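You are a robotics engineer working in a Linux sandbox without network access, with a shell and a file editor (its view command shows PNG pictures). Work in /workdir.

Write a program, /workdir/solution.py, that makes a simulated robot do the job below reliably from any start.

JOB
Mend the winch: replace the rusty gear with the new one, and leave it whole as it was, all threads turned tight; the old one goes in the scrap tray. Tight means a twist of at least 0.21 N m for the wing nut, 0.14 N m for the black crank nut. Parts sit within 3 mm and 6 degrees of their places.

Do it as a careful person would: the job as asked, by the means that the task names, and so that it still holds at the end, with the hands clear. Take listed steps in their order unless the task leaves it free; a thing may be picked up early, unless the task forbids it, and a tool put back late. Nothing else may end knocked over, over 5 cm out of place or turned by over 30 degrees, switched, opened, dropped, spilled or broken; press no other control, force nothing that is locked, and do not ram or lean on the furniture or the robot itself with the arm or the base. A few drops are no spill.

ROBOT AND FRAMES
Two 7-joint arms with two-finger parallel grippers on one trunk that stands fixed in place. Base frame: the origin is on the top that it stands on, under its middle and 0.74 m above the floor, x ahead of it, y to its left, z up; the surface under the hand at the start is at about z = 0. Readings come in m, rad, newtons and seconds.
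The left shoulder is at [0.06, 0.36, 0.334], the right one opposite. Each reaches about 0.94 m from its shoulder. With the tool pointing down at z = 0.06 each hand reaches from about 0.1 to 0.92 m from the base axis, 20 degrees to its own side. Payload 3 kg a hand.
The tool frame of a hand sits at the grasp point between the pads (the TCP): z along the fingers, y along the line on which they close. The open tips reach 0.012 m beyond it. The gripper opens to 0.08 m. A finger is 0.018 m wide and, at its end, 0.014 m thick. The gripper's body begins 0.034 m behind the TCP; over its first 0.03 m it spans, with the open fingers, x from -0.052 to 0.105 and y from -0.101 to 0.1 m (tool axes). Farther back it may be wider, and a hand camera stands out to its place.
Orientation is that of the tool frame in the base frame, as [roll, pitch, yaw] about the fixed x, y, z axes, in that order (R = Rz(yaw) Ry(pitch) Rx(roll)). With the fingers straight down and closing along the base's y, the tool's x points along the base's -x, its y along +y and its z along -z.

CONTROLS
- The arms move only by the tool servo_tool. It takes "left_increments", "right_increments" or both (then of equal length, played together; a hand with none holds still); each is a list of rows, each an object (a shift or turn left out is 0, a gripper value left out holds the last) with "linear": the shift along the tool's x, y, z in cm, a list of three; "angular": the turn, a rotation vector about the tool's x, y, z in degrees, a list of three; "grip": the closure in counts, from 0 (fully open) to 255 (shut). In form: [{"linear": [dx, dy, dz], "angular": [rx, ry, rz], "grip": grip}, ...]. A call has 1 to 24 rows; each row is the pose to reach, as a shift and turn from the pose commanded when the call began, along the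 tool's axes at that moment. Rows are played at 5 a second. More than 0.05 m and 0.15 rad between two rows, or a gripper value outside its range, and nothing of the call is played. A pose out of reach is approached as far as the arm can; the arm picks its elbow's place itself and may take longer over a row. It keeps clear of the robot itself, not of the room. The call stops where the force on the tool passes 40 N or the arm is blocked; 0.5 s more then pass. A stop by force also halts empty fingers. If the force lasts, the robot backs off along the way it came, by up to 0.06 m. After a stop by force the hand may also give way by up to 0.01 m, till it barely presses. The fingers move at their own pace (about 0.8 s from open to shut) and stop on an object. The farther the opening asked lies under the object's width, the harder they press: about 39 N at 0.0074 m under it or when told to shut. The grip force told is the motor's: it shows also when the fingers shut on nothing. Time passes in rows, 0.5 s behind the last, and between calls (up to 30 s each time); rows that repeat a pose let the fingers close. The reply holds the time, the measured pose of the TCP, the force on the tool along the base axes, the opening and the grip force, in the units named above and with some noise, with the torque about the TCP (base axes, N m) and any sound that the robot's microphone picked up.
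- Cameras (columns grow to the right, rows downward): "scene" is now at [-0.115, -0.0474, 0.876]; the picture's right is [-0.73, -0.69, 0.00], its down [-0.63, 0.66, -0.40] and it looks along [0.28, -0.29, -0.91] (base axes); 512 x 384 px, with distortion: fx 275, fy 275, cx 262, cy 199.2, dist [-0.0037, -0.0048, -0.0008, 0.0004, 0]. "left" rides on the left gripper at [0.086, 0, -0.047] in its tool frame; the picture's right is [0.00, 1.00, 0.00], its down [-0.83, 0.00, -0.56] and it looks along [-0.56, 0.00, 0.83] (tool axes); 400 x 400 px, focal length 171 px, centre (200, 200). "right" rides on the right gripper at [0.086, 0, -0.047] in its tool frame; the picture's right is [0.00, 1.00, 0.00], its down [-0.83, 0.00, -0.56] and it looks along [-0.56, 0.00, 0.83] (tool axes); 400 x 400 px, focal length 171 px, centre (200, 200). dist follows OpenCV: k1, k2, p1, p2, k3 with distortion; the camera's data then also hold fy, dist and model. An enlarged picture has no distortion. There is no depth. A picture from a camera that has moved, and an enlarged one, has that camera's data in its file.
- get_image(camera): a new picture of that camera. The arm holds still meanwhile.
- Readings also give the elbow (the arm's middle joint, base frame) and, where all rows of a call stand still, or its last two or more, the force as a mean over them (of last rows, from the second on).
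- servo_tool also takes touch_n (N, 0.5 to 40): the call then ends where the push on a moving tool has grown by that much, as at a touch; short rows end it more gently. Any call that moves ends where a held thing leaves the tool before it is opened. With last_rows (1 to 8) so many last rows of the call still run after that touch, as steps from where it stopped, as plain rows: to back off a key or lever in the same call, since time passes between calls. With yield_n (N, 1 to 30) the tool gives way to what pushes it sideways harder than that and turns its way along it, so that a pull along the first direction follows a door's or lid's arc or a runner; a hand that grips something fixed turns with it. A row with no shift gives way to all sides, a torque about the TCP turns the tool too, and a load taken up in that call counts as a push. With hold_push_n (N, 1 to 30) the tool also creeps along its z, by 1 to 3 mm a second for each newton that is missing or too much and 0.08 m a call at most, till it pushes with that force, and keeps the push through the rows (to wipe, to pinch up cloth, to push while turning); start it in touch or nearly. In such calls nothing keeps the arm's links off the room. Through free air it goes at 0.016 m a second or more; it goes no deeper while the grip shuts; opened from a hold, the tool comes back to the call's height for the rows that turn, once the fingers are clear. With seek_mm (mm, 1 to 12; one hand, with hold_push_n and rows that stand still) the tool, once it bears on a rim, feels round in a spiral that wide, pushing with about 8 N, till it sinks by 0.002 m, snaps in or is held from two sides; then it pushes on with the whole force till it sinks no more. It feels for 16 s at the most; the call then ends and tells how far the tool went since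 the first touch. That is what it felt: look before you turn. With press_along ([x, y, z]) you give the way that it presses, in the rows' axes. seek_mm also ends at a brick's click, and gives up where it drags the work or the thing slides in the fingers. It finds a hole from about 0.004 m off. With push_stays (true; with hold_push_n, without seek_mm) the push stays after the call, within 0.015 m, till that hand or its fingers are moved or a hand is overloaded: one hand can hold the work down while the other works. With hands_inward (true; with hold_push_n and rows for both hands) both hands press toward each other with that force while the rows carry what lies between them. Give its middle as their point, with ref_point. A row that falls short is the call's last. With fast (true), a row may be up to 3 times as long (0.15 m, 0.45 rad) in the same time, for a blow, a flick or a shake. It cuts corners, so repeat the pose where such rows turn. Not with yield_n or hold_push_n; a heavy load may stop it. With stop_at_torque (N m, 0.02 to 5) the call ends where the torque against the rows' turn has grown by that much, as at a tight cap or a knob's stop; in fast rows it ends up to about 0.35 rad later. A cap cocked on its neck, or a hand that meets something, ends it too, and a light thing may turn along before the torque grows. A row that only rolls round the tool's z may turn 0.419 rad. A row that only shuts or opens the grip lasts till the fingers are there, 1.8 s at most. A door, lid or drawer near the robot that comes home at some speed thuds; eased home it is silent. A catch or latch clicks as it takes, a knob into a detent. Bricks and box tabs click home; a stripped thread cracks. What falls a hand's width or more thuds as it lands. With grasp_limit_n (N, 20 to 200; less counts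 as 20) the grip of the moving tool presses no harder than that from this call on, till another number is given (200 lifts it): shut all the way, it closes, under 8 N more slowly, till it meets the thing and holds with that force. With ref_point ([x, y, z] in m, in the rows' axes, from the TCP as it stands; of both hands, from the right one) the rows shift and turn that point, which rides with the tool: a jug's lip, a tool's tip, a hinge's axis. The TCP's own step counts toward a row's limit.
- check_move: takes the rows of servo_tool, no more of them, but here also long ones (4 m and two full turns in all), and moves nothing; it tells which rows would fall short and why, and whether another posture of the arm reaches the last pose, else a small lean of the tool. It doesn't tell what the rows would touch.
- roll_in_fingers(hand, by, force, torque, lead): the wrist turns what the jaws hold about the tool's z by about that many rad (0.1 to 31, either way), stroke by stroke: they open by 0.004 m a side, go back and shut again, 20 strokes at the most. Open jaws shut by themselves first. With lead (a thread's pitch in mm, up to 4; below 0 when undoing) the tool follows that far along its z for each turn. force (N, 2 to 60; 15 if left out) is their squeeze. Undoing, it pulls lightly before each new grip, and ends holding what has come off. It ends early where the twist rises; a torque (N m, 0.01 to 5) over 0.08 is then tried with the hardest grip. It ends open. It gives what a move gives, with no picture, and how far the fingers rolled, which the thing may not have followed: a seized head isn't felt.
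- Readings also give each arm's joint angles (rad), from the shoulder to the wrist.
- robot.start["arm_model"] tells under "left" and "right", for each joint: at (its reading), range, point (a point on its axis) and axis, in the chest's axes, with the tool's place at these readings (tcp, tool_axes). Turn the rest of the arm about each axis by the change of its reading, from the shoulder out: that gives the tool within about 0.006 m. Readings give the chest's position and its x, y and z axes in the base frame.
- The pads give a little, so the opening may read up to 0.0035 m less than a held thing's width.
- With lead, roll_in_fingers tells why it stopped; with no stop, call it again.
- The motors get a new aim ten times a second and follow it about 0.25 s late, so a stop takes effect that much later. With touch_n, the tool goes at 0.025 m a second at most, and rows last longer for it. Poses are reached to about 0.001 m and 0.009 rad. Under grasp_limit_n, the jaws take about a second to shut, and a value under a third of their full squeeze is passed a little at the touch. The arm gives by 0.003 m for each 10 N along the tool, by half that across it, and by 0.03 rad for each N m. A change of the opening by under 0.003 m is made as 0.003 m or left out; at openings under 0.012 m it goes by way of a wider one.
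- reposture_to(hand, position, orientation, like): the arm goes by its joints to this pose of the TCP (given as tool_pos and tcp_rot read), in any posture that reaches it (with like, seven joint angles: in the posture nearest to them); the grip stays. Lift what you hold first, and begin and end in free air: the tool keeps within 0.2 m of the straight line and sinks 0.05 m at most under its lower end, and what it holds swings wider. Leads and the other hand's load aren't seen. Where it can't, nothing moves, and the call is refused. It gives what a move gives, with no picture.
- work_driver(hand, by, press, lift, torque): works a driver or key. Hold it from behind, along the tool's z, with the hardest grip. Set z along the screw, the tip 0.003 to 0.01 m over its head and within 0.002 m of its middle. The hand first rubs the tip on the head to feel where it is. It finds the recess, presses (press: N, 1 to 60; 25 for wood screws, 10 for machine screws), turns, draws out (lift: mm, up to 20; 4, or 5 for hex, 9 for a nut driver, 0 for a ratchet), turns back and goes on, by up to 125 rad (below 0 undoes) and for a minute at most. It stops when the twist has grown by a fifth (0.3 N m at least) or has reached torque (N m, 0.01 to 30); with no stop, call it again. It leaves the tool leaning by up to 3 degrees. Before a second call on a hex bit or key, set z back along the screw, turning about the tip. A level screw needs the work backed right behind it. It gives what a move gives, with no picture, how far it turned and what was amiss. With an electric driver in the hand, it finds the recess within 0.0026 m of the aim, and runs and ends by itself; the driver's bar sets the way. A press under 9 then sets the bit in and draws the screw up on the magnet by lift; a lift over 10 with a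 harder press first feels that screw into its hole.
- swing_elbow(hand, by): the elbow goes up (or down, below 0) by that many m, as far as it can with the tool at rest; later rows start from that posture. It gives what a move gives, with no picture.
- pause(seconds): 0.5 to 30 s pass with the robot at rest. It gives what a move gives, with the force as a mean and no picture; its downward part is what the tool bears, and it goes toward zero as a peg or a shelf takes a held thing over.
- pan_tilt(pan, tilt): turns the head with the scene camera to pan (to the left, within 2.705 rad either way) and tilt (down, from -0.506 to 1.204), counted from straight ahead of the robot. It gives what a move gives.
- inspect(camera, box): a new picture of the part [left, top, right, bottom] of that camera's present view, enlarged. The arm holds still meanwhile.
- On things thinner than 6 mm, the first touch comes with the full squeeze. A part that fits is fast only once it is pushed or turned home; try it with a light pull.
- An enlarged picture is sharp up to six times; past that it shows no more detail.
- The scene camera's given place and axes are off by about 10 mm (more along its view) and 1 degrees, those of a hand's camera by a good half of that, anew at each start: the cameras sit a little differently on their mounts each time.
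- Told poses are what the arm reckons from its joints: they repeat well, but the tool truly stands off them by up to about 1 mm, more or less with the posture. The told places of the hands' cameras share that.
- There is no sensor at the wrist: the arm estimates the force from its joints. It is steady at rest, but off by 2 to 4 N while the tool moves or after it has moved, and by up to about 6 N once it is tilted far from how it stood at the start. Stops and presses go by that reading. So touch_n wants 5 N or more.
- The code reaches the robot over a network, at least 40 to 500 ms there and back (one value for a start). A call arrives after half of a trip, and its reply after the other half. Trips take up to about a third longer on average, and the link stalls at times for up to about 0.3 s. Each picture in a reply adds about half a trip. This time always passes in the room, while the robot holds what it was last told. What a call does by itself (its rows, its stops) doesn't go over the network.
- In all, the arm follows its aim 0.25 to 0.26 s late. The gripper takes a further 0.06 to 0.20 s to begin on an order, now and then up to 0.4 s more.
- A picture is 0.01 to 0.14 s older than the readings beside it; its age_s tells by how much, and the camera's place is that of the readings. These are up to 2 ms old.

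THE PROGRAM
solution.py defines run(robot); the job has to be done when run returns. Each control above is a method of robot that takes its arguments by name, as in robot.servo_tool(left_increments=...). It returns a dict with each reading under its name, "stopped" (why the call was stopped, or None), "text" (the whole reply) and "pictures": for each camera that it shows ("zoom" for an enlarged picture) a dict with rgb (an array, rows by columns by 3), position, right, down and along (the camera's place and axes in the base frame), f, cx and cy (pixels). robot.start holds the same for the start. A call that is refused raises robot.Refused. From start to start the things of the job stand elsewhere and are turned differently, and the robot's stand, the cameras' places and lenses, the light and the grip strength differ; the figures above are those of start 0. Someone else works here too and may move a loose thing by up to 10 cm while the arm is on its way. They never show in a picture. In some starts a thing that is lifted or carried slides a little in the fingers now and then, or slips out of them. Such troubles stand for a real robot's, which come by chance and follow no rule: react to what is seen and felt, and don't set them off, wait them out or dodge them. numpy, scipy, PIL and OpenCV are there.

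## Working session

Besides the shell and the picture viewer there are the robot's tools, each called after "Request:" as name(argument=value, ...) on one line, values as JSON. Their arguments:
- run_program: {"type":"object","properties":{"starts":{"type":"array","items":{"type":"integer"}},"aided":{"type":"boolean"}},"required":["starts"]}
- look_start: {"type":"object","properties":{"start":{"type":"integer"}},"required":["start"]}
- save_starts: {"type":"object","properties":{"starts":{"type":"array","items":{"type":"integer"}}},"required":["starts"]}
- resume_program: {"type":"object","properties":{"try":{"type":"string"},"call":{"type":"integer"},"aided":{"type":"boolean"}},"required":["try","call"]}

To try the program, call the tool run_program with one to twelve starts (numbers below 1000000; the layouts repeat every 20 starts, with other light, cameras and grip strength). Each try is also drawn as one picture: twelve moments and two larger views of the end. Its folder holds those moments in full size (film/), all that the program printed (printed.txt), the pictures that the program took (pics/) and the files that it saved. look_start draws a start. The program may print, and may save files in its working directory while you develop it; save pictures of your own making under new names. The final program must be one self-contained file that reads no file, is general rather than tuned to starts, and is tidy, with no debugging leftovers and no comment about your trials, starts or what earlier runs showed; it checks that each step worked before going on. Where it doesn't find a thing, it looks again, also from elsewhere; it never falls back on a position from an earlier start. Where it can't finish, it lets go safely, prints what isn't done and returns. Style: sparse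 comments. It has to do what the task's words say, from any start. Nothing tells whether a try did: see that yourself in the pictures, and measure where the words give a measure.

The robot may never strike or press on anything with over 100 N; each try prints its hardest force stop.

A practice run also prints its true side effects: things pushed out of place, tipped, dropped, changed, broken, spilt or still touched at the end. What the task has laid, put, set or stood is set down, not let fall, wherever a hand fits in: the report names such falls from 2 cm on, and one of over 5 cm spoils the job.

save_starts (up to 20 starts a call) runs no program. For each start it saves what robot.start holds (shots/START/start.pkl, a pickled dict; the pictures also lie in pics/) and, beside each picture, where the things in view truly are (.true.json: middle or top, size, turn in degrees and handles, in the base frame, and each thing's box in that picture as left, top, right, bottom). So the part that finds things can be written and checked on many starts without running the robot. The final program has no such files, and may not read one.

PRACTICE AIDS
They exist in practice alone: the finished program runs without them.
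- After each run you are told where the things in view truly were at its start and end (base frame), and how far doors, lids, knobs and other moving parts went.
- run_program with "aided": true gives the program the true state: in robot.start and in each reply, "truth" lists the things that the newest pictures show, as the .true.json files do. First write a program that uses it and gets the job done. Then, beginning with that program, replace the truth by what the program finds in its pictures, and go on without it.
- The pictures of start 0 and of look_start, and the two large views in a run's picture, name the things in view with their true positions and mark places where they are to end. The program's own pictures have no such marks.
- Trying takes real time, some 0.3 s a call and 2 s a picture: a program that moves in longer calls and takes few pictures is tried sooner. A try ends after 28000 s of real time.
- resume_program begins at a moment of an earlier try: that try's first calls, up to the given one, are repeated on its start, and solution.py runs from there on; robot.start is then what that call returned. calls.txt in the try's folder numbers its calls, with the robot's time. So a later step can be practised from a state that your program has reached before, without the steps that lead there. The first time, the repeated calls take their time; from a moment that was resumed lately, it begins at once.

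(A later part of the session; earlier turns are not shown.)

Request:
run_program(starts=[328,337,338,340,341,342,343,344,345,346,347,349], aided=true)

```text
start 328: the program ran to its end; ended at 1403 s after 778 calls; force stops 0; side effects: none; picture: runs/091_start328/film.png
truly, at the start (base frame, m): winch frame middle [0.316, -0.208, 0.055], turned -95.0 degrees; new gear middle [0.185, -0.333, 0.044], turned 71.0 degrees; winch cover plate middle [0.316, -0.207, 0.06], turned -95.0 degrees; winch crank middle [0.349, -0.239, 0.106], turned -95.0 degrees; wing nut middle [0.322, -0.132, 0.067], turned -95.0 degrees; wing nut middle [0.309, -0.283, 0.067], turned -95.0 degrees; black crank nut middle [0.313, -0.236, 0.108], turned -95.0 degrees; rusty gear middle [0.314, -0.236, 0.056], turned -95.0 degrees; winch scrap top [0.367, -0.605, 0.004], turned -118.0 degrees; scrap tray middle [0.367, -0.605, 0.018], turned -118.0 degrees; oil can middle [0.58, 0.18, 0.093], turned -75.0 degrees; leaflet middle [0.528, -0.206, 0.133], turned -90.0 degrees; wire brush middle [0.57, -0.72, 0.02], turned -98.0 degrees
truly, at the end (base frame, m): winch frame middle [0.314, -0.209, 0.055], turned -95.0 degrees; new gear middle [0.312, -0.237, 0.056], turned 86.0 degrees; winch cover plate middle [0.315, -0.209, 0.06], turned -95.0 degrees; winch crank middle [0.347, -0.239, 0.106], turned -94.0 degrees; wing nut middle [0.321, -0.133, 0.067], turned -56.0 degrees; wing nut middle [0.308, -0.284, 0.067], turned -70.0 degrees; black crank nut middle [0.312, -0.238, 0.108], turned -90.0 degrees; rusty gear middle [0.366, -0.605, 0.048], turned 152.0 degrees; winch scrap top [0.367, -0.605, 0.004], turned -118.0 degrees; scrap tray middle [0.367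, -0.605, 0.018], turned -118.0 degrees; oil can middle [0.58, 0.18, 0.093], turned -75.0 degrees; wire brush middle [0.57, -0.72, 0.02], turned -98.0 degrees
Trying again: the rusty gear is stuck
Trying again: the wing nut slipped out of the fingers
Trying again: row 1 steps farther than a row can; nothing moved
The wing nut is tight: 0.43 N m.
The wing nut is tight: 0.76 N m.
The black nut is tight: 0.52 N m.
The winch is mended.
steps 17

start 337: the program ran to its end; ended at 1448 s after 787 calls; force stops 0; side effects: none; picture: runs/091_start337/film.png
truly, at the start (base frame, m): winch frame middle [0.297, 0.178, 0.055], turned -73.0 degrees; new gear middle [0.429, -0.031, 0.044], turned 134.0 degrees; winch cover plate middle [0.297, 0.178, 0.06], turned -73.0 degrees; winch crank middle [0.339, 0.161, 0.106], turned -73.0 degrees; wing nut middle [0.274, 0.251, 0.067], turned -73.0 degrees; black crank nut middle [0.305, 0.151, 0.108], turned -73.0 degrees; winch scrap top [0.194, -0.086, 0.004], turned -137.0 degrees; leaflet middle [0.585, 0.08, 0.133], turned -86.0 degrees; oil can middle [0.63, 0.48, 0.093], turned -75.0 degrees
truly, at the end (base frame, m): winch frame middle [0.298, 0.176, 0.055], turned -73.0 degrees; new gear middle [0.306, 0.148, 0.056], turned 102.0 degrees; winch cover plate middle [0.298, 0.176, 0.06], turned -73.0 degrees; winch crank middle [0.34, 0.154, 0.106], turned -79.0 degrees; wing nut middle [0.275, 0.248, 0.067], turned -6.0 degrees; wing nut middle [0.32, 0.103, 0.067], turned -63.0 degrees; black crank nut middle [0.306, 0.148, 0.108], turned -75.0 degrees; rusty gear middle [0.194, -0.087, 0.048], turned -47.0 degrees; winch scrap top [0.194, -0.086, 0.004], turned -137.0 degrees; wire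 brush middle [0.62, -0.42, 0.02], turned -98.0 degrees
Trying again: the rusty gear slipped out of the fingers
The wing nut is tight: 0.57 N m.
The wing nut is tight: 0.55 N m.
The black nut is tight: 0.43 N m.
The winch is mended.
steps 17

start 338: the program ran to its end; ended at 1251 s after 747 calls; force stops 0; side effects: none; picture: runs/091_start338/film.png
truly, at the start (base frame, m): winch frame middle [0.121, -0.142, 0.055], turned -10.0 degrees; new gear middle [0.236, -0.359, 0.044], turned 143.0 degrees; winch cover plate middle [0.121, -0.142, 0.06], turned -10.0 degrees; winch crank middle [0.156, -0.113, 0.106], turned -10.0 degrees; wing nut middle [0.047, -0.128, 0.067], turned -10.0 degrees; wing nut middle [0.196, -0.156, 0.067], turned -10.0 degrees; black crank nut middle [0.15, -0.147, 0.108], turned -10.0 degrees; rusty gear middle [0.15, -0.147, 0.056], turned -10.0 degrees; winch scrap top [0.181, -0.545, 0.004], turned -83.0 degrees; oil can middle [0.48, 0.13, 0.093], turned -75.0 degrees; leaflet middle [0.413, -0.246, 0.133], turned -95.0 degrees; scrap tray middle [0.181, -0.545, 0.018], turned -83.0 degrees
truly, at the end (base frame, m): winch frame middle [0.242, 0.103, 0.055], turned 47.0 degrees; new gear middle [0.262, 0.124, 0.056], turned -12.0 degrees; winch cover plate middle [0.242, 0.104, 0.06], turned 47.0 degrees; winch crank middle [0.27, -0.046, 0.024], turned 0.0 degrees; wing nut middle [0.107, -0.701, 0.007], turned 93.0 degrees; wing nut middle [0.35, -0.66, 0.01], turned 0.0 degrees; black crank nut middle [0.21, -0.061, 0.008], turned -25.0 degrees; rusty gear middle [0.198, -0.563, 0.048], turned 38.0 degrees; winch scrap top [0.181, -0.544, 0.004], turned -82.0 degrees; scrap tray middle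 [0.181, -0.544, 0.018], turned -82.0 degrees; oil can middle [0.48, 0.13, 0.093], turned -75.0 degrees
Trying again: the wing nut slipped out of the fingers
Trying again: the rusty gear slipped out of the fingers
Trying again: the rusty gear slipped out of the fingers
Trying again: the cover plate slipped out of the fingers
Stopped: the wing nut cannot be taken in the way it has to be fitted. Not done: fit the wing nut, fit the wing nut, fit the crank, fit the black nut, put the winch back, clear the hands.
steps 12

start 340: the program ran to its end; ended at 1388 s after 787 calls; force stops 0; side effects: none; picture: runs/091_start340/film.png
truly, at the start (base frame, m): winch frame middle [0.201, -0.168, 0.055], turned -136.0 degrees; new gear middle [0.354, -0.372, 0.044], turned -142.0 degrees; winch cover plate middle [0.201, -0.168, 0.06], turned -136.0 degrees; winch crank middle [0.204, -0.214, 0.106], turned -136.0 degrees; wing nut middle [0.255, -0.115, 0.067], turned -136.0 degrees; wing nut middle [0.146, -0.221, 0.067], turned -136.0 degrees; black crank nut middle [0.18, -0.188, 0.108], turned -136.0 degrees; winch scrap top [0.384, -0.506, 0.004], turned -118.0 degrees; leaflet middle [0.597, -0.23, 0.133], turned -87.0 degrees; scrap tray middle [0.384, -0.506, 0.018], turned -118.0 degrees; oil can middle [0.63, 0.18, 0.093], turned -75.0 degrees; wire brush middle [0.62, -0.72, 0.02], turned -98.0 degrees
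truly, at the end (base frame, m): winch frame middle [0.206, -0.168, 0.055], turned -136.0 degrees; new gear middle [0.185, -0.187, 0.056], turned -136.0 degrees; winch cover plate middle [0.206, -0.167, 0.06], turned -136.0 degrees; winch crank middle [0.209, -0.213, 0.106], turned -137.0 degrees; wing nut middle [0.26, -0.115, 0.067], turned -59.0 degrees; wing nut middle [0.151, -0.22, 0.067], turned -82.0 degrees; black crank nut middle [0.185, -0.188, 0.108], turned 28.0 degrees; rusty gear middle [0.383, -0.507, 0.048], turned -178.0 degrees; winch scrap top [0.384, -0.506, 0.004], turned -118.0 degrees; scrap tray middle [0.384, -0.506, 0.018], turned -118.0 degrees; oil can middle [0.63, 0.18, 0.093], turned -75.0 degrees
The wing nut is tight: 0.58 N m.
The wing nut is tight: 0.90 N m.
Trying again: the crank slipped out of the fingers
The black nut is tight: 0.43 N m.
The winch is mended.
steps 17

start 341: the program ran to its end; ended at 1636 s after 770 calls; force stops 1, the hardest at 43 N; side effects: none; picture: runs/091_start341/film.png
truly, at the start (base frame, m): winch frame middle [0.261, -0.226, 0.055], turned -57.0 degrees; new gear middle [0.308, -0.413, 0.044], turned 23.0 degrees; winch cover plate middle [0.261, -0.226, 0.06], turned -57.0 degrees; winch crank middle [0.307, -0.23, 0.106], turned -57.0 degrees; wing nut middle [0.22, -0.162, 0.067], turned -57.0 degrees; wing nut middle [0.303, -0.289, 0.067], turned -57.0 degrees; black crank nut middle [0.277, -0.25, 0.108], turned -57.0 degrees; rusty gear middle [0.277, -0.25, 0.056], turned -57.0 degrees; winch scrap top [0.237, -0.622, 0.004], turned -93.0 degrees; leaflet middle [0.491, -0.352, 0.133], turned -85.0 degrees; oil can middle [0.58, 0.13, 0.093], turned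 -75.0 degrees; scrap tray middle [0.237, -0.622, 0.018], turned -93.0 degrees
truly, at the end (base frame, m): winch frame middle [0.258, -0.221, 0.055], turned -57.0 degrees; new gear middle [0.274, -0.245, 0.056], turned 126.0 degrees; winch cover plate middle [0.259, -0.221, 0.06], turned -57.0 degrees; winch crank middle [0.303, -0.225, 0.106], turned -55.0 degrees; wing nut middle [0.216, -0.158, 0.067], turned -72.0 degrees; wing nut middle [0.3, -0.284, 0.067], turned -64.0 degrees; black crank nut middle [0.274, -0.245, 0.108], turned -47.0 degrees; rusty gear middle [0.239, -0.623, 0.048], turned 147.0 degrees; scrap tray middle [0.237, -0.622, 0.018], turned -93.0 degrees; leaflet middle [0.491, -0.352, 0.133], turned -85.0 degrees; wire brush middle [0.57, -0.77, 0.02], turned -98.0 degrees
The wing nut is tight: 0.64 N m.
The wing nut is tight: 0.46 N m.
The black nut is tight: 0.58 N m.
The winch is mended.
steps 17

start 342: the program ran to its end; ended at 1381 s after 768 calls; force stops 0; side effects: none; picture: runs/091_start342/film.png
truly, at the start (base frame, m): winch frame middle [0.313, -0.315, 0.055], turned -79.0 degrees; new gear middle [0.402, -0.164, 0.044], turned 114.0 degrees; winch cover plate middle [0.313, -0.315, 0.06], turned -79.0 degrees; winch crank middle [0.353, -0.337, 0.106], turned -79.0 degrees; wing nut middle [0.298, -0.24, 0.067], turned -79.0 degrees; wing nut middle [0.327, -0.39, 0.067], turned -79.0 degrees; black crank nut middle [0.318, -0.343, 0.108], turned -79.0 degrees; winch scrap top [0.232, -0.55, 0.004], turned -71.0 degrees; leaflet middle [0.594, -0.271, 0.133], turned -92.0 degrees; oil can middle [0.63, 0.18, 0.093], turned -75.0 degrees; scrap tray middle [0.232, -0.55, 0.018],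 turned -71.0 degrees
truly, at the end (base frame, m): winch frame middle [0.32, -0.311, 0.055], turned -81.0 degrees; new gear middle [0.324, -0.339, 0.056], turned 99.0 degrees; winch cover plate middle [0.32, -0.311, 0.06], turned -81.0 degrees; winch crank middle [0.359, -0.335, 0.106], turned -82.0 degrees; wing nut middle [0.308, -0.236, 0.067], turned -50.0 degrees; wing nut middle [0.332, -0.386, 0.067], turned -71.0 degrees; black crank nut middle [0.325, -0.34, 0.108], turned -124.0 degrees; rusty gear middle [0.253, -0.565, 0.048], turned -161.0 degrees; winch scrap top [0.232, -0.55, 0.004], turned -71.0 degrees; scrap tray middle [0.232, -0.55, 0.018], turned -71.0 degrees; oil can middle [0.63, 0.18, 0.093], turned -75.0 degrees
The wing nut is tight: 0.68 N m.
Trying again: the wing nut slipped out of the fingers
The wing nut is tight: 0.48 N m.
The black nut is tight: 0.60 N m.
The winch is mended.
steps 17

start 343: the program ran to its end; ended at 1444 s after 728 calls; force stops 0; side effects: none; picture: runs/091_start343/film.png
truly, at the start (base frame, m): winch frame middle [0.294, 0.166, 0.055], turned -24.0 degrees; new gear middle [0.313, 0.014, 0.044], turned 132.0 degrees; winch cover plate middle [0.294, 0.166, 0.06], turned -24.0 degrees; winch crank middle [0.335, 0.187, 0.106], turned -24.0 degrees; wing nut middle [0.224, 0.196, 0.067], turned -24.0 degrees; wing nut middle [0.364, 0.136, 0.067], turned -24.0 degrees; black crank nut middle [0.321, 0.154, 0.108], turned -24.0 degrees; rusty gear middle [0.321, 0.155, 0.056], turned -24.0 degrees; winch scrap top [0.23, -0.154, 0.004], turned -162.0 degrees; leaflet middle [0.599, 0.17, 0.133], turned -84.0 degrees; oil can middle [0.63, 0.58, 0.093], turned -75.0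 degrees
truly, at the end (base frame, m): winch frame middle [0.296, 0.165, 0.055], turned -30.0 degrees; new gear middle [0.321, 0.15, 0.056], turned 152.0 degrees; winch cover plate middle [0.297, 0.165, 0.06], turned -30.0 degrees; winch crank middle [0.339, 0.181, 0.106], turned -30.0 degrees; wing nut middle [0.23, 0.203, 0.067], turned -11.0 degrees; wing nut middle [0.362, 0.127, 0.067], turned -22.0 degrees; black crank nut middle [0.321, 0.151, 0.108], turned 140.0 degrees; rusty gear middle [0.247, -0.133, 0.048], turned -42.0 degrees; winch scrap top [0.23, -0.154, 0.004], turned -162.0 degrees; wire brush middle [0.62, -0.32, 0.02], turned -98.0 degrees; oil can middle [0.63, 0.58, 0.093], turned -75.0 degrees; scrap tray middle [0.23, -0.154, 0.018], turned -162.0 degrees
The wing nut is tight: 0.45 N m.
The wing nut is tight: 0.46 N m.
The black nut is tight: 0.26 N m.
The winch is mended.
steps 17

start 344: the program ran to its end; ended at 1685 s after 834 calls; force stops 0; side effects: none; picture: runs/091_start344/film.png
truly, at the start (base frame, m): winch frame middle [0.263, 0.213, 0.055], turned -107.0 degrees; new gear middle [0.321, 0.057, 0.044], turned 31.0 degrees; winch cover plate middle [0.263, 0.213, 0.06], turned -107.0 degrees; winch crank middle [0.288, 0.175, 0.106], turned -107.0 degrees; wing nut middle [0.286, 0.286, 0.067], turned -107.0 degrees; wing nut middle [0.24, 0.141, 0.067], turned -107.0 degrees; black crank nut middle [0.254, 0.185, 0.108], turned -107.0 degrees; rusty gear middle [0.254, 0.185, 0.056], turned -107.0 degrees; winch scrap top [0.263, -0.165, 0.004], turned -174.0 degrees; leaflet middle [0.473, 0.249, 0.133], turned -94.0 degrees; oil can middle [0.63, 0.58, 0.093], turned -75.0 degrees
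truly, at the end (base frame, m): winch frame middle [0.25, 0.216, 0.055], turned -102.0 degrees; new gear middle [0.244, 0.188, 0.056], turned 78.0 degrees; winch cover plate middle [0.251, 0.216, 0.06], turned -102.0 degrees; winch crank middle [0.278, 0.179, 0.106], turned -103.0 degrees; wing nut middle [0.267, 0.29, 0.067], turned -26.0 degrees; wing nut middle [0.234, 0.141, 0.067], turned -34.0 degrees; black crank nut middle [0.244, 0.187, 0.108], turned -99.0 degrees; rusty gear middle [0.284, -0.147, 0.048], turned -114.0 degrees; winch scrap top [0.263, -0.165, 0.004], turned -174.0 degrees; wire brush middle [0.62, -0.32, 0.02], turned -98.0 degrees; scrap tray middle [0.263, -0.165, 0.018], turned -174.0 degrees; oil can middle [0.63, 0.58, 0.093], turned -75.0 degrees
Trying again: the cover plate is not where it was
The wing nut is tight: 0.47 N m.
The wing nut is tight: 0.83 N m.
The black nut is tight: 0.53 N m.
The winch is mended.
steps 17

start 345: the program ran to its end; ended at 1241 s after 650 calls; force stops 0; side effects: none; picture: runs/091_start345/film.png
truly, at the start (base frame, m): winch frame middle [0.337, 0.196, 0.055], turned -95.0 degrees; new gear middle [0.358, 0.058, 0.044], turned 88.0 degrees; winch cover plate middle [0.337, 0.196, 0.06], turned -95.0 degrees; winch crank middle [0.37, 0.164, 0.106], turned -95.0 degrees; wing nut middle [0.343, 0.272, 0.067], turned -95.0 degrees; wing nut middle [0.331, 0.12, 0.067], turned -95.0 degrees; black crank nut middle [0.334, 0.167, 0.108], turned -95.0 degrees; rusty gear middle [0.335, 0.167, 0.056], turned -95.0 degrees; winch scrap top [0.291, -0.176, 0.004], turned -85.0 degrees; leaflet middle [0.557, 0.156, 0.133], turned -86.0 degrees; oil can middle [0.63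, 0.58, 0.093], turned -75.0 degrees; scrap tray middle [0.291, -0.176, 0.018], turned -85.0 degrees; wire brush middle [0.62, -0.32, 0.02], turned -98.0 degrees
truly, at the end (base frame, m): winch frame middle [0.337, 0.196, 0.055], turned -95.0 degrees; new gear middle [0.334, 0.167, 0.056], turned 86.0 degrees; winch cover plate middle [0.337, 0.196, 0.06], turned -95.0 degrees; winch crank middle [0.369, 0.165, 0.106], turned -94.0 degrees; wing nut middle [0.343, 0.271, 0.067], turned -13.0 degrees; wing nut middle [0.331, 0.12, 0.067], turned -19.0 degrees; black crank nut middle [0.334, 0.167, 0.108], turned 83.0 degrees; rusty gear middle [0.305, -0.175, 0.048], turned -114.0 degrees; winch scrap top [0.291, -0.176, 0.004], turned -85.0 degrees; wire brush middle [0.62, -0.32, 0.02], turned -98.0 degrees; scrap tray middle [0.291, -0.176, 0.018], turned -85.0 degrees; oil can middle [0.63, 0.58, 0.093], turned -75.0 degrees
The wing nut is tight: 0.47 N m.
The wing nut is tight: 0.47 N m.
The black nut is tight: 0.49 N m.
The winch is mended.
steps 17

start 346: the program ran to its end; ended at 1521 s after 815 calls; force stops 0; side effects: none; picture: runs/091_start346/film.png
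truly, at the start (base frame, m): winch frame middle [0.212, -0.198, 0.055], turned -115.0 degrees; new gear middle [0.437, -0.259, 0.044], turned -150.0 degrees; winch cover plate middle [0.212, -0.198, 0.06], turned -115.0 degrees; winch crank middle [0.232, -0.239, 0.106], turned -115.0 degrees; wing nut middle [0.18, -0.267, 0.067], turned -115.0 degrees; black crank nut middle [0.2, -0.224, 0.108], turned -115.0 degrees; rusty gear middle [0.2, -0.224, 0.056], turned -115.0 degrees; winch scrap top [0.329, -0.464, 0.004], turned -132.0 degrees; leaflet middle [0.617, -0.241, 0.133], turned -89.0 degrees; scrap tray middle [0.329, -0.464, 0.018], turned -132.0 degrees; oil can middle [0.63, 0.18, 0.093], turned -75.0 degrees
truly, at the end (base frame, m): winch frame middle [0.218, -0.191, 0.055], turned -114.0 degrees; new gear middle [0.206, -0.217, 0.056], turned -113.0 degrees; winch cover plate middle [0.219, -0.192, 0.06], turned -114.0 degrees; winch crank middle [0.239, -0.231, 0.106], turned -114.0 degrees; wing nut middle [0.249, -0.122, 0.067], turned -50.0 degrees; black crank nut middle [0.206, -0.218, 0.108], turned -110.0 degrees; rusty gear middle [0.356, -0.457, 0.048], turned 168.0 degrees; winch scrap top [0.329, -0.464, 0.004], turned -132.0 degrees; scrap tray middle [0.329, -0.464, 0.018], turned -132.0 degrees; oil can middle [0.63, 0.18, 0.093], turned -75.0 degrees
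Trying again: the new gear does not go home
The wing nut is tight: 0.58 N m.
The wing nut is tight: 0.44 N m.
The black nut is tight: 0.72 N m.
The winch is mended.
steps 17

start 347: the program ran to its end; ended at 1219 s after 610 calls; force stops 0; side effects: none; picture: runs/091_start347/film.png
truly, at the start (base frame, m): winch frame middle [0.324, 0.105, 0.055], turned -76.0 degrees; new gear middle [0.181, -0.246, 0.044], turned -129.0 degrees; winch cover plate middle [0.324, 0.105, 0.06], turned -76.0 degrees; winch crank middle [0.365, 0.085, 0.106], turned -76.0 degrees; wing nut middle [0.306, 0.179, 0.067], turned -76.0 degrees; wing nut middle [0.342, 0.031, 0.067], turned -76.0 degrees; black crank nut middle [0.331, 0.077, 0.108], turned -76.0 degrees; rusty gear middle [0.331, 0.077, 0.056], turned -76.0 degrees; winch scrap top [0.317, -0.123, 0.004], turned 164.0 degrees; oil can middle [0.63, 0.38, 0.093], turned -75.0 degrees; leaflet middle [0.556, -0.039, 0.133], turned -83.0 degrees
truly, at the end (base frame, m): winch frame middle [0.322, 0.104, 0.055], turned -77.0 degrees; new gear middle [0.329, 0.076, 0.056], turned -134.0 degrees; winch cover plate middle [0.322, 0.104, 0.06], turned -77.0 degrees; winch crank middle [0.186, 0.151, 0.024], turned -29.0 degrees; wing nut middle [0.305, 0.178, 0.067], turned -30.0 degrees; wing nut middle [0.329, 0.044, 0.065], turned 1.0 degrees; black crank nut middle [0.33, 0.281, 0.008], turned -146.0 degrees; rusty gear middle [0.317, -0.122, 0.048], turned -136.0 degrees; winch scrap top [0.317, -0.123, 0.004], turned 164.0 degrees; leaflet middle [0.556, -0.039, 0.133], turned -83.0 degrees; scrap tray middle [0.317, -0.123, 0.018], turned 164.0 degrees; oil can middle [0.63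, 0.38, 0.093], turned -75.0 degrees
The wing nut is tight: 0.65 N m.
Trying again: the wing nut is not where it was
Trying again: the right arm fell short
Trying again: row 2 steps farther than a row can; nothing moved
Trying again: row 2 steps farther than a row can; nothing moved
Trying again: row 2 steps farther than a row can; nothing moved
Trying again: row 2 steps farther than a row can; nothing moved
Trying again: row 2 steps farther than a row can; nothing moved
Trying again: row 2 steps farther than a row can; nothing moved
Stopped: too many setbacks. Not done: fit the wing nut, fit the crank, fit the black nut, put the winch back, clear the hands.
steps 13

start 349: the program ran to its end; ended at 1548 s after 680 calls; force stops 0; side effects: none; picture: runs/091_start349/film.png
truly, at the start (base frame, m): winch frame middle [0.29, 0.096, 0.055], turned -83.0 degrees; new gear middle [0.148, 0.059, 0.044], turned -73.0 degrees; winch cover plate middle [0.29, 0.096, 0.06], turned -83.0 degrees; winch crank middle [0.329, 0.072, 0.106], turned -83.0 degrees; black crank nut middle [0.294, 0.067, 0.108], turned -83.0 degrees; winch scrap top [0.182, -0.165, 0.004], turned -3.0 degrees; leaflet middle [0.52, -0.038, 0.133], turned -86.0 degrees; oil can middle [0.58, 0.43, 0.093], turned -75.0 degrees
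truly, at the end (base frame, m): winch frame middle [0.288, 0.095, 0.055], turned -83.0 degrees; new gear middle [0.291, 0.066, 0.056], turned -83.0 degrees; winch cover plate middle [0.287, 0.095, 0.06], turned -83.0 degrees; winch crank middle [0.326, 0.071, 0.106], turned -83.0 degrees; wing nut middle [0.278, 0.17, 0.067], turned -10.0 degrees; wing nut middle [0.297, 0.02, 0.067], turned -18.0 degrees; black crank nut middle [0.291, 0.066, 0.108], turned -74.0 degrees; rusty gear middle [0.205, -0.15, 0.048], turned -123.0 degrees; winch scrap top [0.182, -0.165, 0.004], turned -3.0 degrees; wire brush middle [0.57, -0.47, 0.02], turned -98.0 degrees
The wing nut is tight: 0.50 N m.
The wing nut is tight: 0.43 N m.
The black nut is tight: 0.56 N m.
The winch is mended.
steps 17
```

```bash
cd /workdir && cat dev/ctx.sh; W=190 X=NOTHING dev/ctx.sh 091_start347 'fell short' 1 42 22
```

```text
#!/bin/bash
# ctx.sh run pattern nth before after
n=$(grep -nE "$2" /workdir/runs/$1/log.txt | sed -n "${3:-1}p" | cut -d: -f1)
sed -n "$((n-${4:-8})),$((n+${5:-3}))p" /workdir/runs/$1/log.txt | grep -v "${X:-^        T}" | sed -e 's/servo_tool //; s/ lean / l/; s/ yaw / y/; s/  */ /g; s/ (right hand)//; s/ (left hand)//; s/ ey [-0-9.]*//; s/ tq [-0-9.]*//; s/ q7 [-0-9.]*//; s/the force on the tool passed its//; s/(the readings are.*//' | cut -c1-${W:-190}
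 > start_thread wing nut
 > choose wing nut 
 plan None
 > park wing nut 
 > choose wing nut 
 plan None
 > choose wing nut 
 plan None
 > choose wing nut 
 #507 check_move right=22 every row is in reach
 plan ('right', '[5.4 1.4 17.4] y15.0 l43.0', '[430.0 280.0 0.0] yaw 120.0 lean 0.0')
 > grasp right wing nut 
 #508 right=19 t1077 [444.5 190.2 134.9] y115.6 l43.0 f[-0. -1. 1.] w 28.8 q3 -0.36 q2 0.96
 #509 swing_elbow hand=right by=0.2 t1078 [444.6 189.9 134.9] y115.8 l43.1 f[0. 0. 1.] w 28.8 q3 -0.14 q2 0.93
 #511 inspect camer=right box=[166, 211, 239, 284]
 match n298 [447.0 185.0 0.0] y100.2 l0.0 q 0.81 (0.2s)
 #512 right=1 t1081 [444.6 190.8 134.5] y115.3 l43.1 f[ 0. -0. 1.] w 28.8 q3 -0.14 q2 0.94
 #513 right=12 touch=12 t1086 [444.6 190.0 42.4] y115.2 l43.1 f[-0. -1. 1.] w 28.8 q3 -0.12 q2 1.11
 #515 inspect camer=right box=[131, 198, 272, 339]
 match n298 [446.8 184.8 0.0] y100.4 l0.0 q 0.83 (0.2s)
 #516 right=1 t1089 [444.5 189.9 42.5] y115.3 l43.1 f[-0. -0. 1.] w 28.8 q3 -0.12 q2 1.10
 #517 right=8 touch=8 t1092 [444.9 190.2 17.5] y115.3 l43.1 f[ 1. -0. 2.] w 28.8 q3 -0.12 q2 1.16
 #518 right=1 t1093 [444.8 190.2 17.3] y115.3 l43.1 f[ 1. -0. 3.] w 13.2 q3 -0.12 q2 1.16
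 > lift right wing nut
 #519 right=11 touch=12 t1096 [444.9 190.0 67.1] y115.3 l43.1 f[ 1. -0. 0.] w 13.0 q3 -0.12 q2 1.06
 > set_down right 
 #520 right=1 t1097 [445.3 189.8 81.2] y115.3 l43.1 f[-1. -0. 0.] w 13.0 q3 -0.12 q2 1.03
 #521 right=10 t1100 [425.5 283.6 45.1] y135.0 l43.3 f[ 0. -1. 1.] w 13.0 q3 -0.11 q2 1.36
 > trace_held right
 #523 inspect camer=right box=[119, 200, 285, 366]
 T wing nut [0.305, 0.178, 0.067] y-31.0 t0 z0.058 & [0.43, 0.279, 0.038] y-64.0 t2 z0.028
 nominal q 0.23 [429.7 279.6 27.7] y120.0 l0.0
 match n298 [427.8 281.4 25.4] y120.0 l16.8 q 0.61 (0.2s)
 hold [8.4 2.3 17.9] y15.0 l59.9 slid True change [1.01 0. 2.88] [ 0.02 -16.84 0.01] world [427.8 281.4 25.4] yaw 120.0 lean 16.8
 #524 right=3 t1103 [425.1 282.1 44.0] y135.0 l46.0 f[ 0. -1. 2.] w 13.0 q3 -0.15 q2 1.48
 SLID? wing nut [ 2.8 0.1 -1.9] tilt 4 vs 13.9
 #525 right=2 t1104 [424.8 282.3 44.4] y134.9 l46.5 f[ 1. -1. 1.] w 13.0 q3 -0.21 q2 1.46
 SLID? wing nut [ 2.9 -0.6 -2.5] tilt 4 vs 13.4
 #526 right=2 t1106 [424.4 281.5 44.7] y135.1 l46.6 f[ 0. -1. 1.] w 13.0 q3 -0.24 q2 1.48
 SLID? wing nut [ 2.5 -0.1 -2.5] tilt 4 vs 13.3
 #527 right=1 t1107 [425.8 284.2 45.2] y134.8 l43.1 f[ 1. -1. 0.] w 13.0 q3 -0.22 q2 1.36
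 SLID? wing nut [ 2.4 0. -2.5] tilt 2 vs 16.8
!! Trying again: the right arm fell short
 > recover
 > lift right wing nut
 #528 right=4 touch=12 t1109 [425.5 284.6 63.7] y134.8 l43.1 f[ 1. -1. 0.] w 13.0 q3 -0.22 q2 1.30
 SLID? wing nut [ 2.4 0.1 -1.8] tilt 2 vs 16.8
 > start_thread wing nut
 > choose wing nut 
 #529 check_move right=22 every row is in reach
 T wing nut [0.305, 0.178, 0.067] y-31.0 t0 z0.058 & [0.43, 0.28, 0.056] y-64.0 t2 z0.046
 plan ('right', '[8.4 2.3 17.9] y15.0 l59.9', '[339.7 28.6 58.0] yaw 102.8 lean 0.0')
 > align wing nut 0.0100
 #530 swing_elbow hand=right by=0.2 t1110 [425.7 284.3 63.4] y134.8 l43.2 f[ 0. -1. 0.] w 13.0 q3 -0.22 q2 1.31
 #531 right=18 t1115 [330.7 27.1 131.6] y-170.5 l60.0 f[-1. 0. 2.] w 13.0 q3 -0.48 q2 0.20
 SLID? wing nut [ 3.8 -1.4 -1.1] tilt 17 vs 0.2
 #533 inspect camer=right box=[0, 145, 255, 400]
 T wing nut [0.305, 0.178, 0.067] y-31.0 t0 z0.058 & [0.34, 0.03, 0.127] y-10.0 t17 z0.112
 match n2164 [322.0 103.5 0.0] y-76.8 l0.0 q 0.73 (0.6s)
 #534 right=1 t1118 [331.5 28.1 131.3] y-170.0 l59.9 f[-1. -0. 2.] w 13.0 q3 -0.48 q2 0.21
 SLID? wing nut [ 2.8 -1.4 -1.5] tilt 17 vs 0.2
 > trace_held right
 #536 inspect camer=right box=[120, 199, 281, 360]
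 T wing nut [0.305, 0.178, 0.067] y-31.0 t0 z0.058 & [0.34, 0.031, 0.127] y-10.0 t17 z0.112
 nominal q 0.63 [340.1 29.5 113.5] y174.8 l0.1
```

```bash
cd /workdir && W=190 X=NOTHING dev/ctx.sh 091_start328 'steps farther' 1 16 6; W=190 X=NOTHING dev/ctx.sh 091_start328 'is stuck' 1 14 3
```

```text
 match n2164 [314.6 -209.1 0.0] y-94.9 l0.0 q 0.59 (0.6s)
 > trace_fitted wing nut
 match n298 [320.9 -133.6 60.9] y159.5 l0.7 q 0.74 (0.1s)
 match n298 [321.0 -133.4 62.1] y159.5 l0.4 q 0.80 (0.3s)
 > grasp left wing nut 
 #465 left_=18 t846 [321.7 -134.0 134.9] y159.4 l0.1 f[-1. 3. -1.] w 17.2 q3 0.34 q2 0.35
 #467 inspect camer=left box=[135, 25, 399, 289]
 match n2164 [314.8 -208.9 0.0] y-94.9 l0.0 q 0.72 (0.5s)
 > trace_fitted wing nut
 match n298 [321.2 -133.0 63.6] y159.0 l0.4 q 0.80 (0.1s)
 match n298 [321.3 -133.0 63.8] y159.0 l0.4 q 0.81 (0.1s)
 #468 left_=1 t849 [321.6 -134.0 134.7] y159.0 l0.1 f[-0. 2. -1.] w 17.2 q3 0.34 q2 0.35
 #469 left_=14 touch=8 t853 [321.6 -133.7 86.2] y159.0 l0.1 f[ 1. 2. -0.] w 17.2 q3 0.27 q2 0.45
 #470 left_=1 t854 [321.7 -132.8 86.0] y159.1 l0.1 f[ 2. 4. -0.] w 2.7 q3 0.27 q2 0.45
 #471 left_=2 t855 [321.7 -132.8 86.0] y159.1 l0.1 f[ 4. 2. -8.] w 2.7 q3 0.27 q2 0.45
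 #472 left_=1 t856 [321.7 -132.8 86.0] y159.1 l0.1 f[ 3. 5. -0.] w 2.7 q3 0.27 q2 0.45
!! Trying again: row 1 steps farther than a row can; nothing moved
 > recover
 #473 left_=1 t857 [321.2 -133.8 86.2] y159.1 l0.1 f[ 2. 3. -0.] w 9.0 q3 0.27 q2 0.45
 #474 left_=3 t858 [321.0 -133.8 155.5] y159.1 l0.1 f[ 0. 2. -0.] w 9.0 q3 0.34 q2 0.30
 #475 left_=1 t859 [321.0 -133.8 155.5] y159.1 l0.1 f[ 0. 2. -0.] w 9.0 q3 0.34 q2 0.30
 > grasp left wing nut 
 #476 left_=3 t860 [321.7 -132.8 134.0] y159.0 l0.4 f[ 1. 1. -0.] w 17.2 q3 0.33 q2 0.35
 match n228 [313.3 -236.1 12.0] y-91.3 l0.1 q 0.70 (0.1s)
 #271 left_=1 t576 [312.9 -236.9 135.5] y-124.1 l0.1 f[0. 2. 0.] w 30.8 q3 0.25 q2 0.56
 #272 left_=12 touch=8 t579 [313.3 -236.5 96.4] y-124.1 l0.1 f[0. 2. 0.] w 30.8 q3 0.23 q2 0.63
 #273 left_=1 t580 [313.2 -236.5 96.5] y-124.1 l0.2 f[0. 2. 0.] w 16.8 q3 0.23 q2 0.63
 > lift left rusty gear
 #274 left_=23 touch=12 t582 [311.4 -237.3 113.8] y-124.2 l0.2 f[ -1. -6. -10.] w 7.4 q3 0.25 q2 0.60 STOP row 7: touch; line
 SLID? rusty gear [-0.2 -0.6 16.8] tilt 0 vs 0.2
 T winch frame [0.314, -0.208, 0.055] y-95.0 t0 z0.0
 T rusty gear [0.311, -0.237, 0.056] y-94.0 t0 z0.012
 #275 left_=5 touch=25 t584 [311.5 -237.7 113.3] y-124.1 l0.1 f[-2. -1. -2.] w 7.4 q3 0.25 q2 0.60 STOP row 5: touch; line
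 SLID? rusty gear [ 0. -0.8 16.3] tilt 0 vs 0.1
 T winch frame [0.314, -0.209, 0.055] y-95.0 t0 z0.0
 #276 left_=1 t585 [313.5 -237.0 113.5] y-124.1 l0.1 f[-0. 1. 0.] w 21.5 q3 0.25 q2 0.60
 #277 left_=2 t586 [313.5 -236.2 143.1] y-124.1 l0.1 f[ 1. 2. -0.] w 21.5 q3 0.27 q2 0.55
!! Trying again: the rusty gear is stuck
 > recover
 > choose rusty gear 
 plan None
```

```bash
cd /workdir && W=190 X=SLID dev/ctx.sh 091_start347 'steps farther' 1 26 14;  W=190 X=SLID dev/ctx.sh 091_start347 'not where it was' 1 6 1; W=190 X=SLID dev/ctx.sh 091_start328 'nut slipped' 1 14 1
```

```text
 > choose wing nut 
 #529 check_move right=22 every row is in reach
 T wing nut [0.305, 0.178, 0.067] y-31.0 t0 z0.058 & [0.43, 0.28, 0.056] y-64.0 t2 z0.046
 plan ('right', '[8.4 2.3 17.9] y15.0 l59.9', '[339.7 28.6 58.0] yaw 102.8 lean 0.0')
 > align wing nut 0.0100
 #530 swing_elbow hand=right by=0.2 t1110 [425.7 284.3 63.4] y134.8 l43.2 f[ 0. -1. 0.] w 13.0 q3 -0.22 q2 1.31
 #531 right=18 t1115 [330.7 27.1 131.6] y-170.5 l60.0 f[-1. 0. 2.] w 13.0 q3 -0.48 q2 0.20
 #533 inspect camer=right box=[0, 145, 255, 400]
 T wing nut [0.305, 0.178, 0.067] y-31.0 t0 z0.058 & [0.34, 0.03, 0.127] y-10.0 t17 z0.112
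 match n2164 [322.0 103.5 0.0] y-76.8 l0.0 q 0.73 (0.6s)
 #534 right=1 t1118 [331.5 28.1 131.3] y-170.0 l59.9 f[-1. -0. 2.] w 13.0 q3 -0.48 q2 0.21
 > trace_held right
 #536 inspect camer=right box=[120, 199, 281, 360]
 T wing nut [0.305, 0.178, 0.067] y-31.0 t0 z0.058 & [0.34, 0.031, 0.127] y-10.0 t17 z0.112
 nominal q 0.63 [340.1 29.5 113.5] y174.8 l0.1
 match n298 [341.5 29.8 115.1] y174.9 l8.1 q 0.72 (0.3s)
 hold [8.4 2.3 17.9] y15.0 l59.9 slid False change [-0. 0. 0.] [0. 0. 0.] world [340.1 29.5 113.4] yaw 174.9 lean 0.2
 #537 right=11 touch=6 t1124 [331.6 28.5 96.0] y-170.1 l60.0 f[-0. -0. 1.] w 13.0 q3 -0.45 q2 0.33
 #538 right=3 touch=6 t1125 [331.2 27.6 85.8] y-170.0 l60.0 f[-1. -0. 2.] w 13.0 q3 -0.47 q2 0.37
 #539 right=3 touch=5 t1126 [330.0 27.8 81.7] y-170.6 l59.9 f[-0. 1. 2.] w 13.0 q3 -0.47 q2 0.38 STOP row 3: touch; line
 T wing nut [0.305, 0.178, 0.067] y-31.0 t0 z0.058 & [0.339, 0.03, 0.077] y-10.0 t17 z0.062
!! Trying again: row 2 steps farther than a row can; nothing moved
 > recover
 > lift right wing nut
 #540 right=5 touch=12 t1129 [330.1 28.0 102.0] y-170.6 l59.9 f[-0. 0. 0.] w 13.0 q3 -0.48 q2 0.31
 > start_thread wing nut
 > choose wing nut 
 #541 check_move right=22 every row is in reach
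 T wing nut [0.305, 0.178, 0.067] y-31.0 t0 z0.058 & [0.339, 0.03, 0.097] y-10.0 t17 z0.082
 plan ('right', '[8.4 2.3 17.9] y15.0 l59.9', '[339.4 29.6 58.0] yaw 103.2 lean 0.0')
 > align wing nut 0.0100
 #542 right=1 t1130 [330.4 27.8 131.4] y-170.6 l59.9 f[ 0. -1. -0.] w 13.0 q3 -0.49 q2 0.21
 #543 right=1 t1131 [331.2 28.5 131.5] y-170.5 l59.9 f[-1. -1. -0.] w 13.0 q3 -0.49 q2 0.21
 #490 right=1 t1037 [430.3 281.1 134.7] y90.5 l0.3 f[-0. 1. 0.] w 16.9 q3 -0.16 q2 0.83
 #491 right=11 touch=12 t1041 [430.6 280.7 49.0] y90.5 l0.3 f[-1. 0. 1.] w 16.9 q3 -0.13 q2 0.98
 #493 inspect camer=right box=[138, 167, 267, 296]
 T wing nut [0.305, 0.178, 0.067] y-31.0 t0 z0.058 & [0.447, 0.185, 0.01] y-80.0 t0 z0.0
 match n298 [434.7 289.2 0.0] y69.7 l0.0 q 0.02 (0.1s)
 match n298 [448.8 306.5 0.0] y110.4 l0.0 q 0.07 (0.1s)
!! Trying again: the wing nut is not where it was
 > recover
 > trace_held left
 #453 inspect camer=left box=[131, 212, 259, 340]
 nominal q 0.29 [321.4 -133.0 91.3] y-17.3 l0.5
 match n298 [322.6 -133.6 86.7] y-17.5 l4.6 q 0.72 (0.1s)
 hold [1.7 0.2 28.5] y0.2 l3.9 slid True change [ 0.66 -0.2 4.7 ] [ 0.01 -4.37 0.16] world [322.6 -133.6 86.7] yaw -17.5 lean 4.6
 #454 left_=1 t825 [322.8 -133.7 120.2] y-17.0 l3.8 f[1. 2. 0.] w 2.0 q3 -0.33 q2 0.40
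 #455 left_=4 touch=6 t826 [323.4 -133.4 106.1] y-17.0 l3.8 f[ 0. 1. -1.] w 2.0 q3 -0.32 q2 0.43
 #456 left_=3 touch=6 t828 [323.0 -134.1 96.2] y-17.0 l3.7 f[ 0. 1. -0.] w 2.0 q3 -0.31 q2 0.45
 #457 left_=3 touch=5 t829 [323.5 -133.5 92.5] y-17.0 l3.7 f[-1. 3. 2.] w 2.3 q3 -0.30 q2 0.46 STOP row 3: touch; line
 T wing nut [0.321, -0.133, 0.073] y-19.0 t0 z0.064 & [0.21, 0.04, 0.01] y-120.0 t0 z0.0
 #458 left_=17 t834 [320.0 -134.4 92.3] y163.2 l3.8 f[ 2. -0. 1.] w 0.0 q3 0.21 q2 0.42 STOP row 17: the held thing left the tool; the commanded pose is now the measured one
 T winch frame [0.314, -0.208, 0.055] y-95.0 t0 z0.0
 T wing nut [0.321, -0.133, 0.073] y158.0 t0 z0.063 & [0.21, 0.04, 0.01] y-120.0 t0 z0.0
!! Trying again: the wing nut slipped out of the fingers
 > recover
```

```bash
cd /workdir && grep -l "steps farther" runs/*/printed.txt | tr '\n' ' '; grep -E "^(==|!!)" runs/091_start338/log.txt; awk '/== step 12/{p=1} p' runs/091_start338/log.txt | grep -E "^   >|plan|T wing|STOP|second|hold" | cut -c1-170 | head -70
```

```text
runs/031_start121/printed.txt runs/031_start131/printed.txt runs/032_start131/printed.txt runs/037_start171/printed.txt runs/091_start328/printed.txt runs/091_start347/printed.txt == step 1 survey after call 0
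== step 2 make_room after call 35
== step 3 outer after call 58
== step 4 take_off black nut after call 76
== step 5 take_off crank after call 120
== step 6 take_off wing nut after call 137
== step 7 take_off wing nut after call 218
!! Trying again: the wing nut slipped out of the fingers
== step 8 take_off cover plate after call 332
== step 9 scrap after call 359
!! Trying again: the rusty gear slipped out of the fingers
!! Trying again: the rusty gear slipped out of the fingers
== step 10 put_on new gear after call 473
== step 11 put_on cover plate after call 576
!! Trying again: the cover plate slipped out of the fingers
== step 12 screw_on wing nut after call 629
!! Stopped: the wing nut cannot be taken in the way it has to be fitted. Not done: fit the wing nut, fit the wing nut, fit the crank, fit the black nut, put the winch back, clear the hands.
!! steps 12
   > start_thread wing nut
   > park wing nut  
   > choose wing nut    
     plan None
   > choose wing nut    
     plan ('right', '[-2.1 5.2 11.9] yaw 110.0 lean 90.7', '[100.3 -727.6 7.5] yaw 104.3 lean 90.7')
   > grasp right wing nut 
   > lift right wing nut
   > set_down right 
   > trace_held right
        T wing nut [0.108, -0.723, 0.036] y124.0 t90 z0.023 & [0.35, -0.66, 0.01] y0.0 t0 z0.0
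     hold [-2.3 5.8 11.5] yaw 110.0 lean 90.9 slid False change [ 0. -0. -0.] [0. 0. 0.] world [100.9 -727.6 35.7] yaw 104.5 lean 90.6
  #650 servo_tool right=11 touch=6 t1123 [110.5 -720.5 13.5] yaw -145.8 lean 0.4 f[ 0. -1.  1.] tq -0.01 w 30.8 q3 -0.11 q7 0.58 q2 0.37 ey -0.54 STOP row 11 (right hand)
        T wing nut [0.108, -0.722, 0.007] y124.0 t90 z-0.005 & [0.35, -0.66, 0.01] y0.0 t0 z0.0
   > park wing nut  
   > choose wing nut    
     plan None
   > choose wing nut    
     plan ('right', '[-2.0 5.2 11.9] yaw 109.4 lean 90.6', '[100.2 -727.5 7.5] yaw 104.2 lean 90.6')
   > grasp right wing nut 
   > lift right wing nut
   > set_down right 
   > trace_held right
        T wing nut [0.108, -0.723, 0.035] y123.0 t90 z0.023 & [0.35, -0.66, 0.01] y0.0 t0 z0.0
     hold [-2.1 5.2 12.6] yaw 109.4 lean 90.7 slid False change [ 0.  0. -0.] [0. 0. 0.] world [99.9 -728.1 35.7] yaw 104.2 lean 90.5
  #671 servo_tool right=11 touch=6 t1150 [110.9 -721.0 12.8] yaw -146.7 lean 0.3 f[0. 0. 3.] tq 0.02 w 30.8 q3 -0.17 q7 0.54 q2 0.38 ey -0.54 STOP row 11 (right hand): to
        T wing nut [0.108, -0.723, 0.007] y124.0 t91 z-0.005 & [0.35, -0.66, 0.01] y0.0 t0 z0.0
        T wing nut [0.108, -0.723, 0.007] y123.0 t90 z-0.005 & [0.35, -0.66, 0.01] y0.0 t0 z0.0
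   > park wing nut  
   > choose wing nut    
     plan None
   > choose wing nut    
     plan ('right', '[-2.1 5.2 11.9] yaw 110.0 lean 90.7', '[100.3 -727.5 7.5] yaw 104.0 lean 90.7')
   > grasp right wing nut 
   > lift right wing nut
   > set_down right 
   > trace_held right
        T wing nut [0.108, -0.723, 0.035] y124.0 t90 z0.022 & [0.35, -0.66, 0.01] y0.0 t0 z0.0
     hold [-2.1 5.3 12.1] yaw 110.0 lean 90.7 slid False change [ 0.  0. -0.] [0. 0. 0.] world [100.4 -727.3 35.8] yaw 104.0 lean 90.8
  #692 servo_tool right=11 touch=6 t1178 [110.5 -721.3 13.3] yaw -146.1 lean 0.1 f[ 1. -1.  1.] tq -0.01 w 30.8 q3 -0.24 q7 0.44 q2 0.39 ey -0.53 STOP row 11 (right hand)
        T wing nut [0.107, -0.723, 0.007] y124.0 t90 z-0.005 & [0.35, -0.66, 0.01] y0.0 t0 z0.0
   > park wing nut  
   > choose wing nut    
     plan None
   > choose wing nut    
     plan ('right', '[-2.0 5.2 11.9] yaw 109.4 lean 90.7', '[100.3 -727.5 7.5] yaw 104.4 lean 90.7')
   > grasp right wing nut 
   > lift right wing nut
   > set_down right 
   > trace_held right
        T wing nut [0.106, -0.723, 0.035] y123.0 t90 z0.022 & [0.35, -0.66, 0.01] y0.0 t0 z0.0
     hold [-2.0 5.0 12.2] yaw 109.4 lean 90.5 slid False change [ 0.  0. -0.] [0. 0. 0.] world [99.7 -727.3 35.1] yaw 104.4 lean 90.5
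  #713 servo_tool right=11 touch=6 t1205 [110.4 -720.3 12.3] yaw -146.3 lean 0.1 f[ 1. -1.  2.] tq -0.04 w 30.8 q3 -0.35 q7 0.33 q2 0.41 ey -0.53 STOP row 10 (right hand)
        T wing nut [0.107, -0.722, 0.007] y123.0 t90 z-0.005 & [0.35, -0.66, 0.01] y0.0 t0 z0.0
   > park wing nut  
   > choose wing nut    
     plan None
   > choose wing nut    
     plan ('right', '[-2.6 7.4 13.2] yaw -70.5 lean 71.7', '[97.9 -701.4 7.5] yaw 73.1 lean 90.6')
   > grasp right wing nut 
   > lift right wing nut
   > set_down right 
        T wing nut [0.106, -0.722, 0.025] y123.0 t90 z0.013 & [0.35, -0.66, 0.01] y0.0 t0 z0.0
        T wing nut [0.107, -0.722, 0.025] y123.0 t90 z0.013 & [0.35, -0.66, 0.01] y0.0 t0 z0.0
   > trace_held right
        T wing nut [0.107, -0.701, 0.035] y94.0 t91 z0.022 & [0.35, -0.66, 0.01] y0.0 t0 z0.0
     hold [-2.6 7.5 13.4] yaw -70.5 lean 71.8 slid False change [ 0. -0. -0.] [0. 0. 0.] world [97.3 -701.5 35.0] yaw 73.5 lean 90.7
  #740 servo_tool right=11 touch=6 t1243 [110.9 -701.1 14.8] yaw 2.8 lean 18.9 f[0. 1. 3.] tq -0.23 w 30.8 q3 -0.39 q7 -0.53 q2 0.35 ey -0.53 STOP row 11 (right hand): to
        T wing nut [0.107, -0.701, 0.007] y94.0 t91 z-0.006 & [0.35, -0.66, 0.01] y0.0 t0 z0.0
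        T wing nut [0.107, -0.701, 0.007] y93.0 t90 z-0.005 & [0.35, -0.66, 0.01] y0.0 t0 z0.0
```

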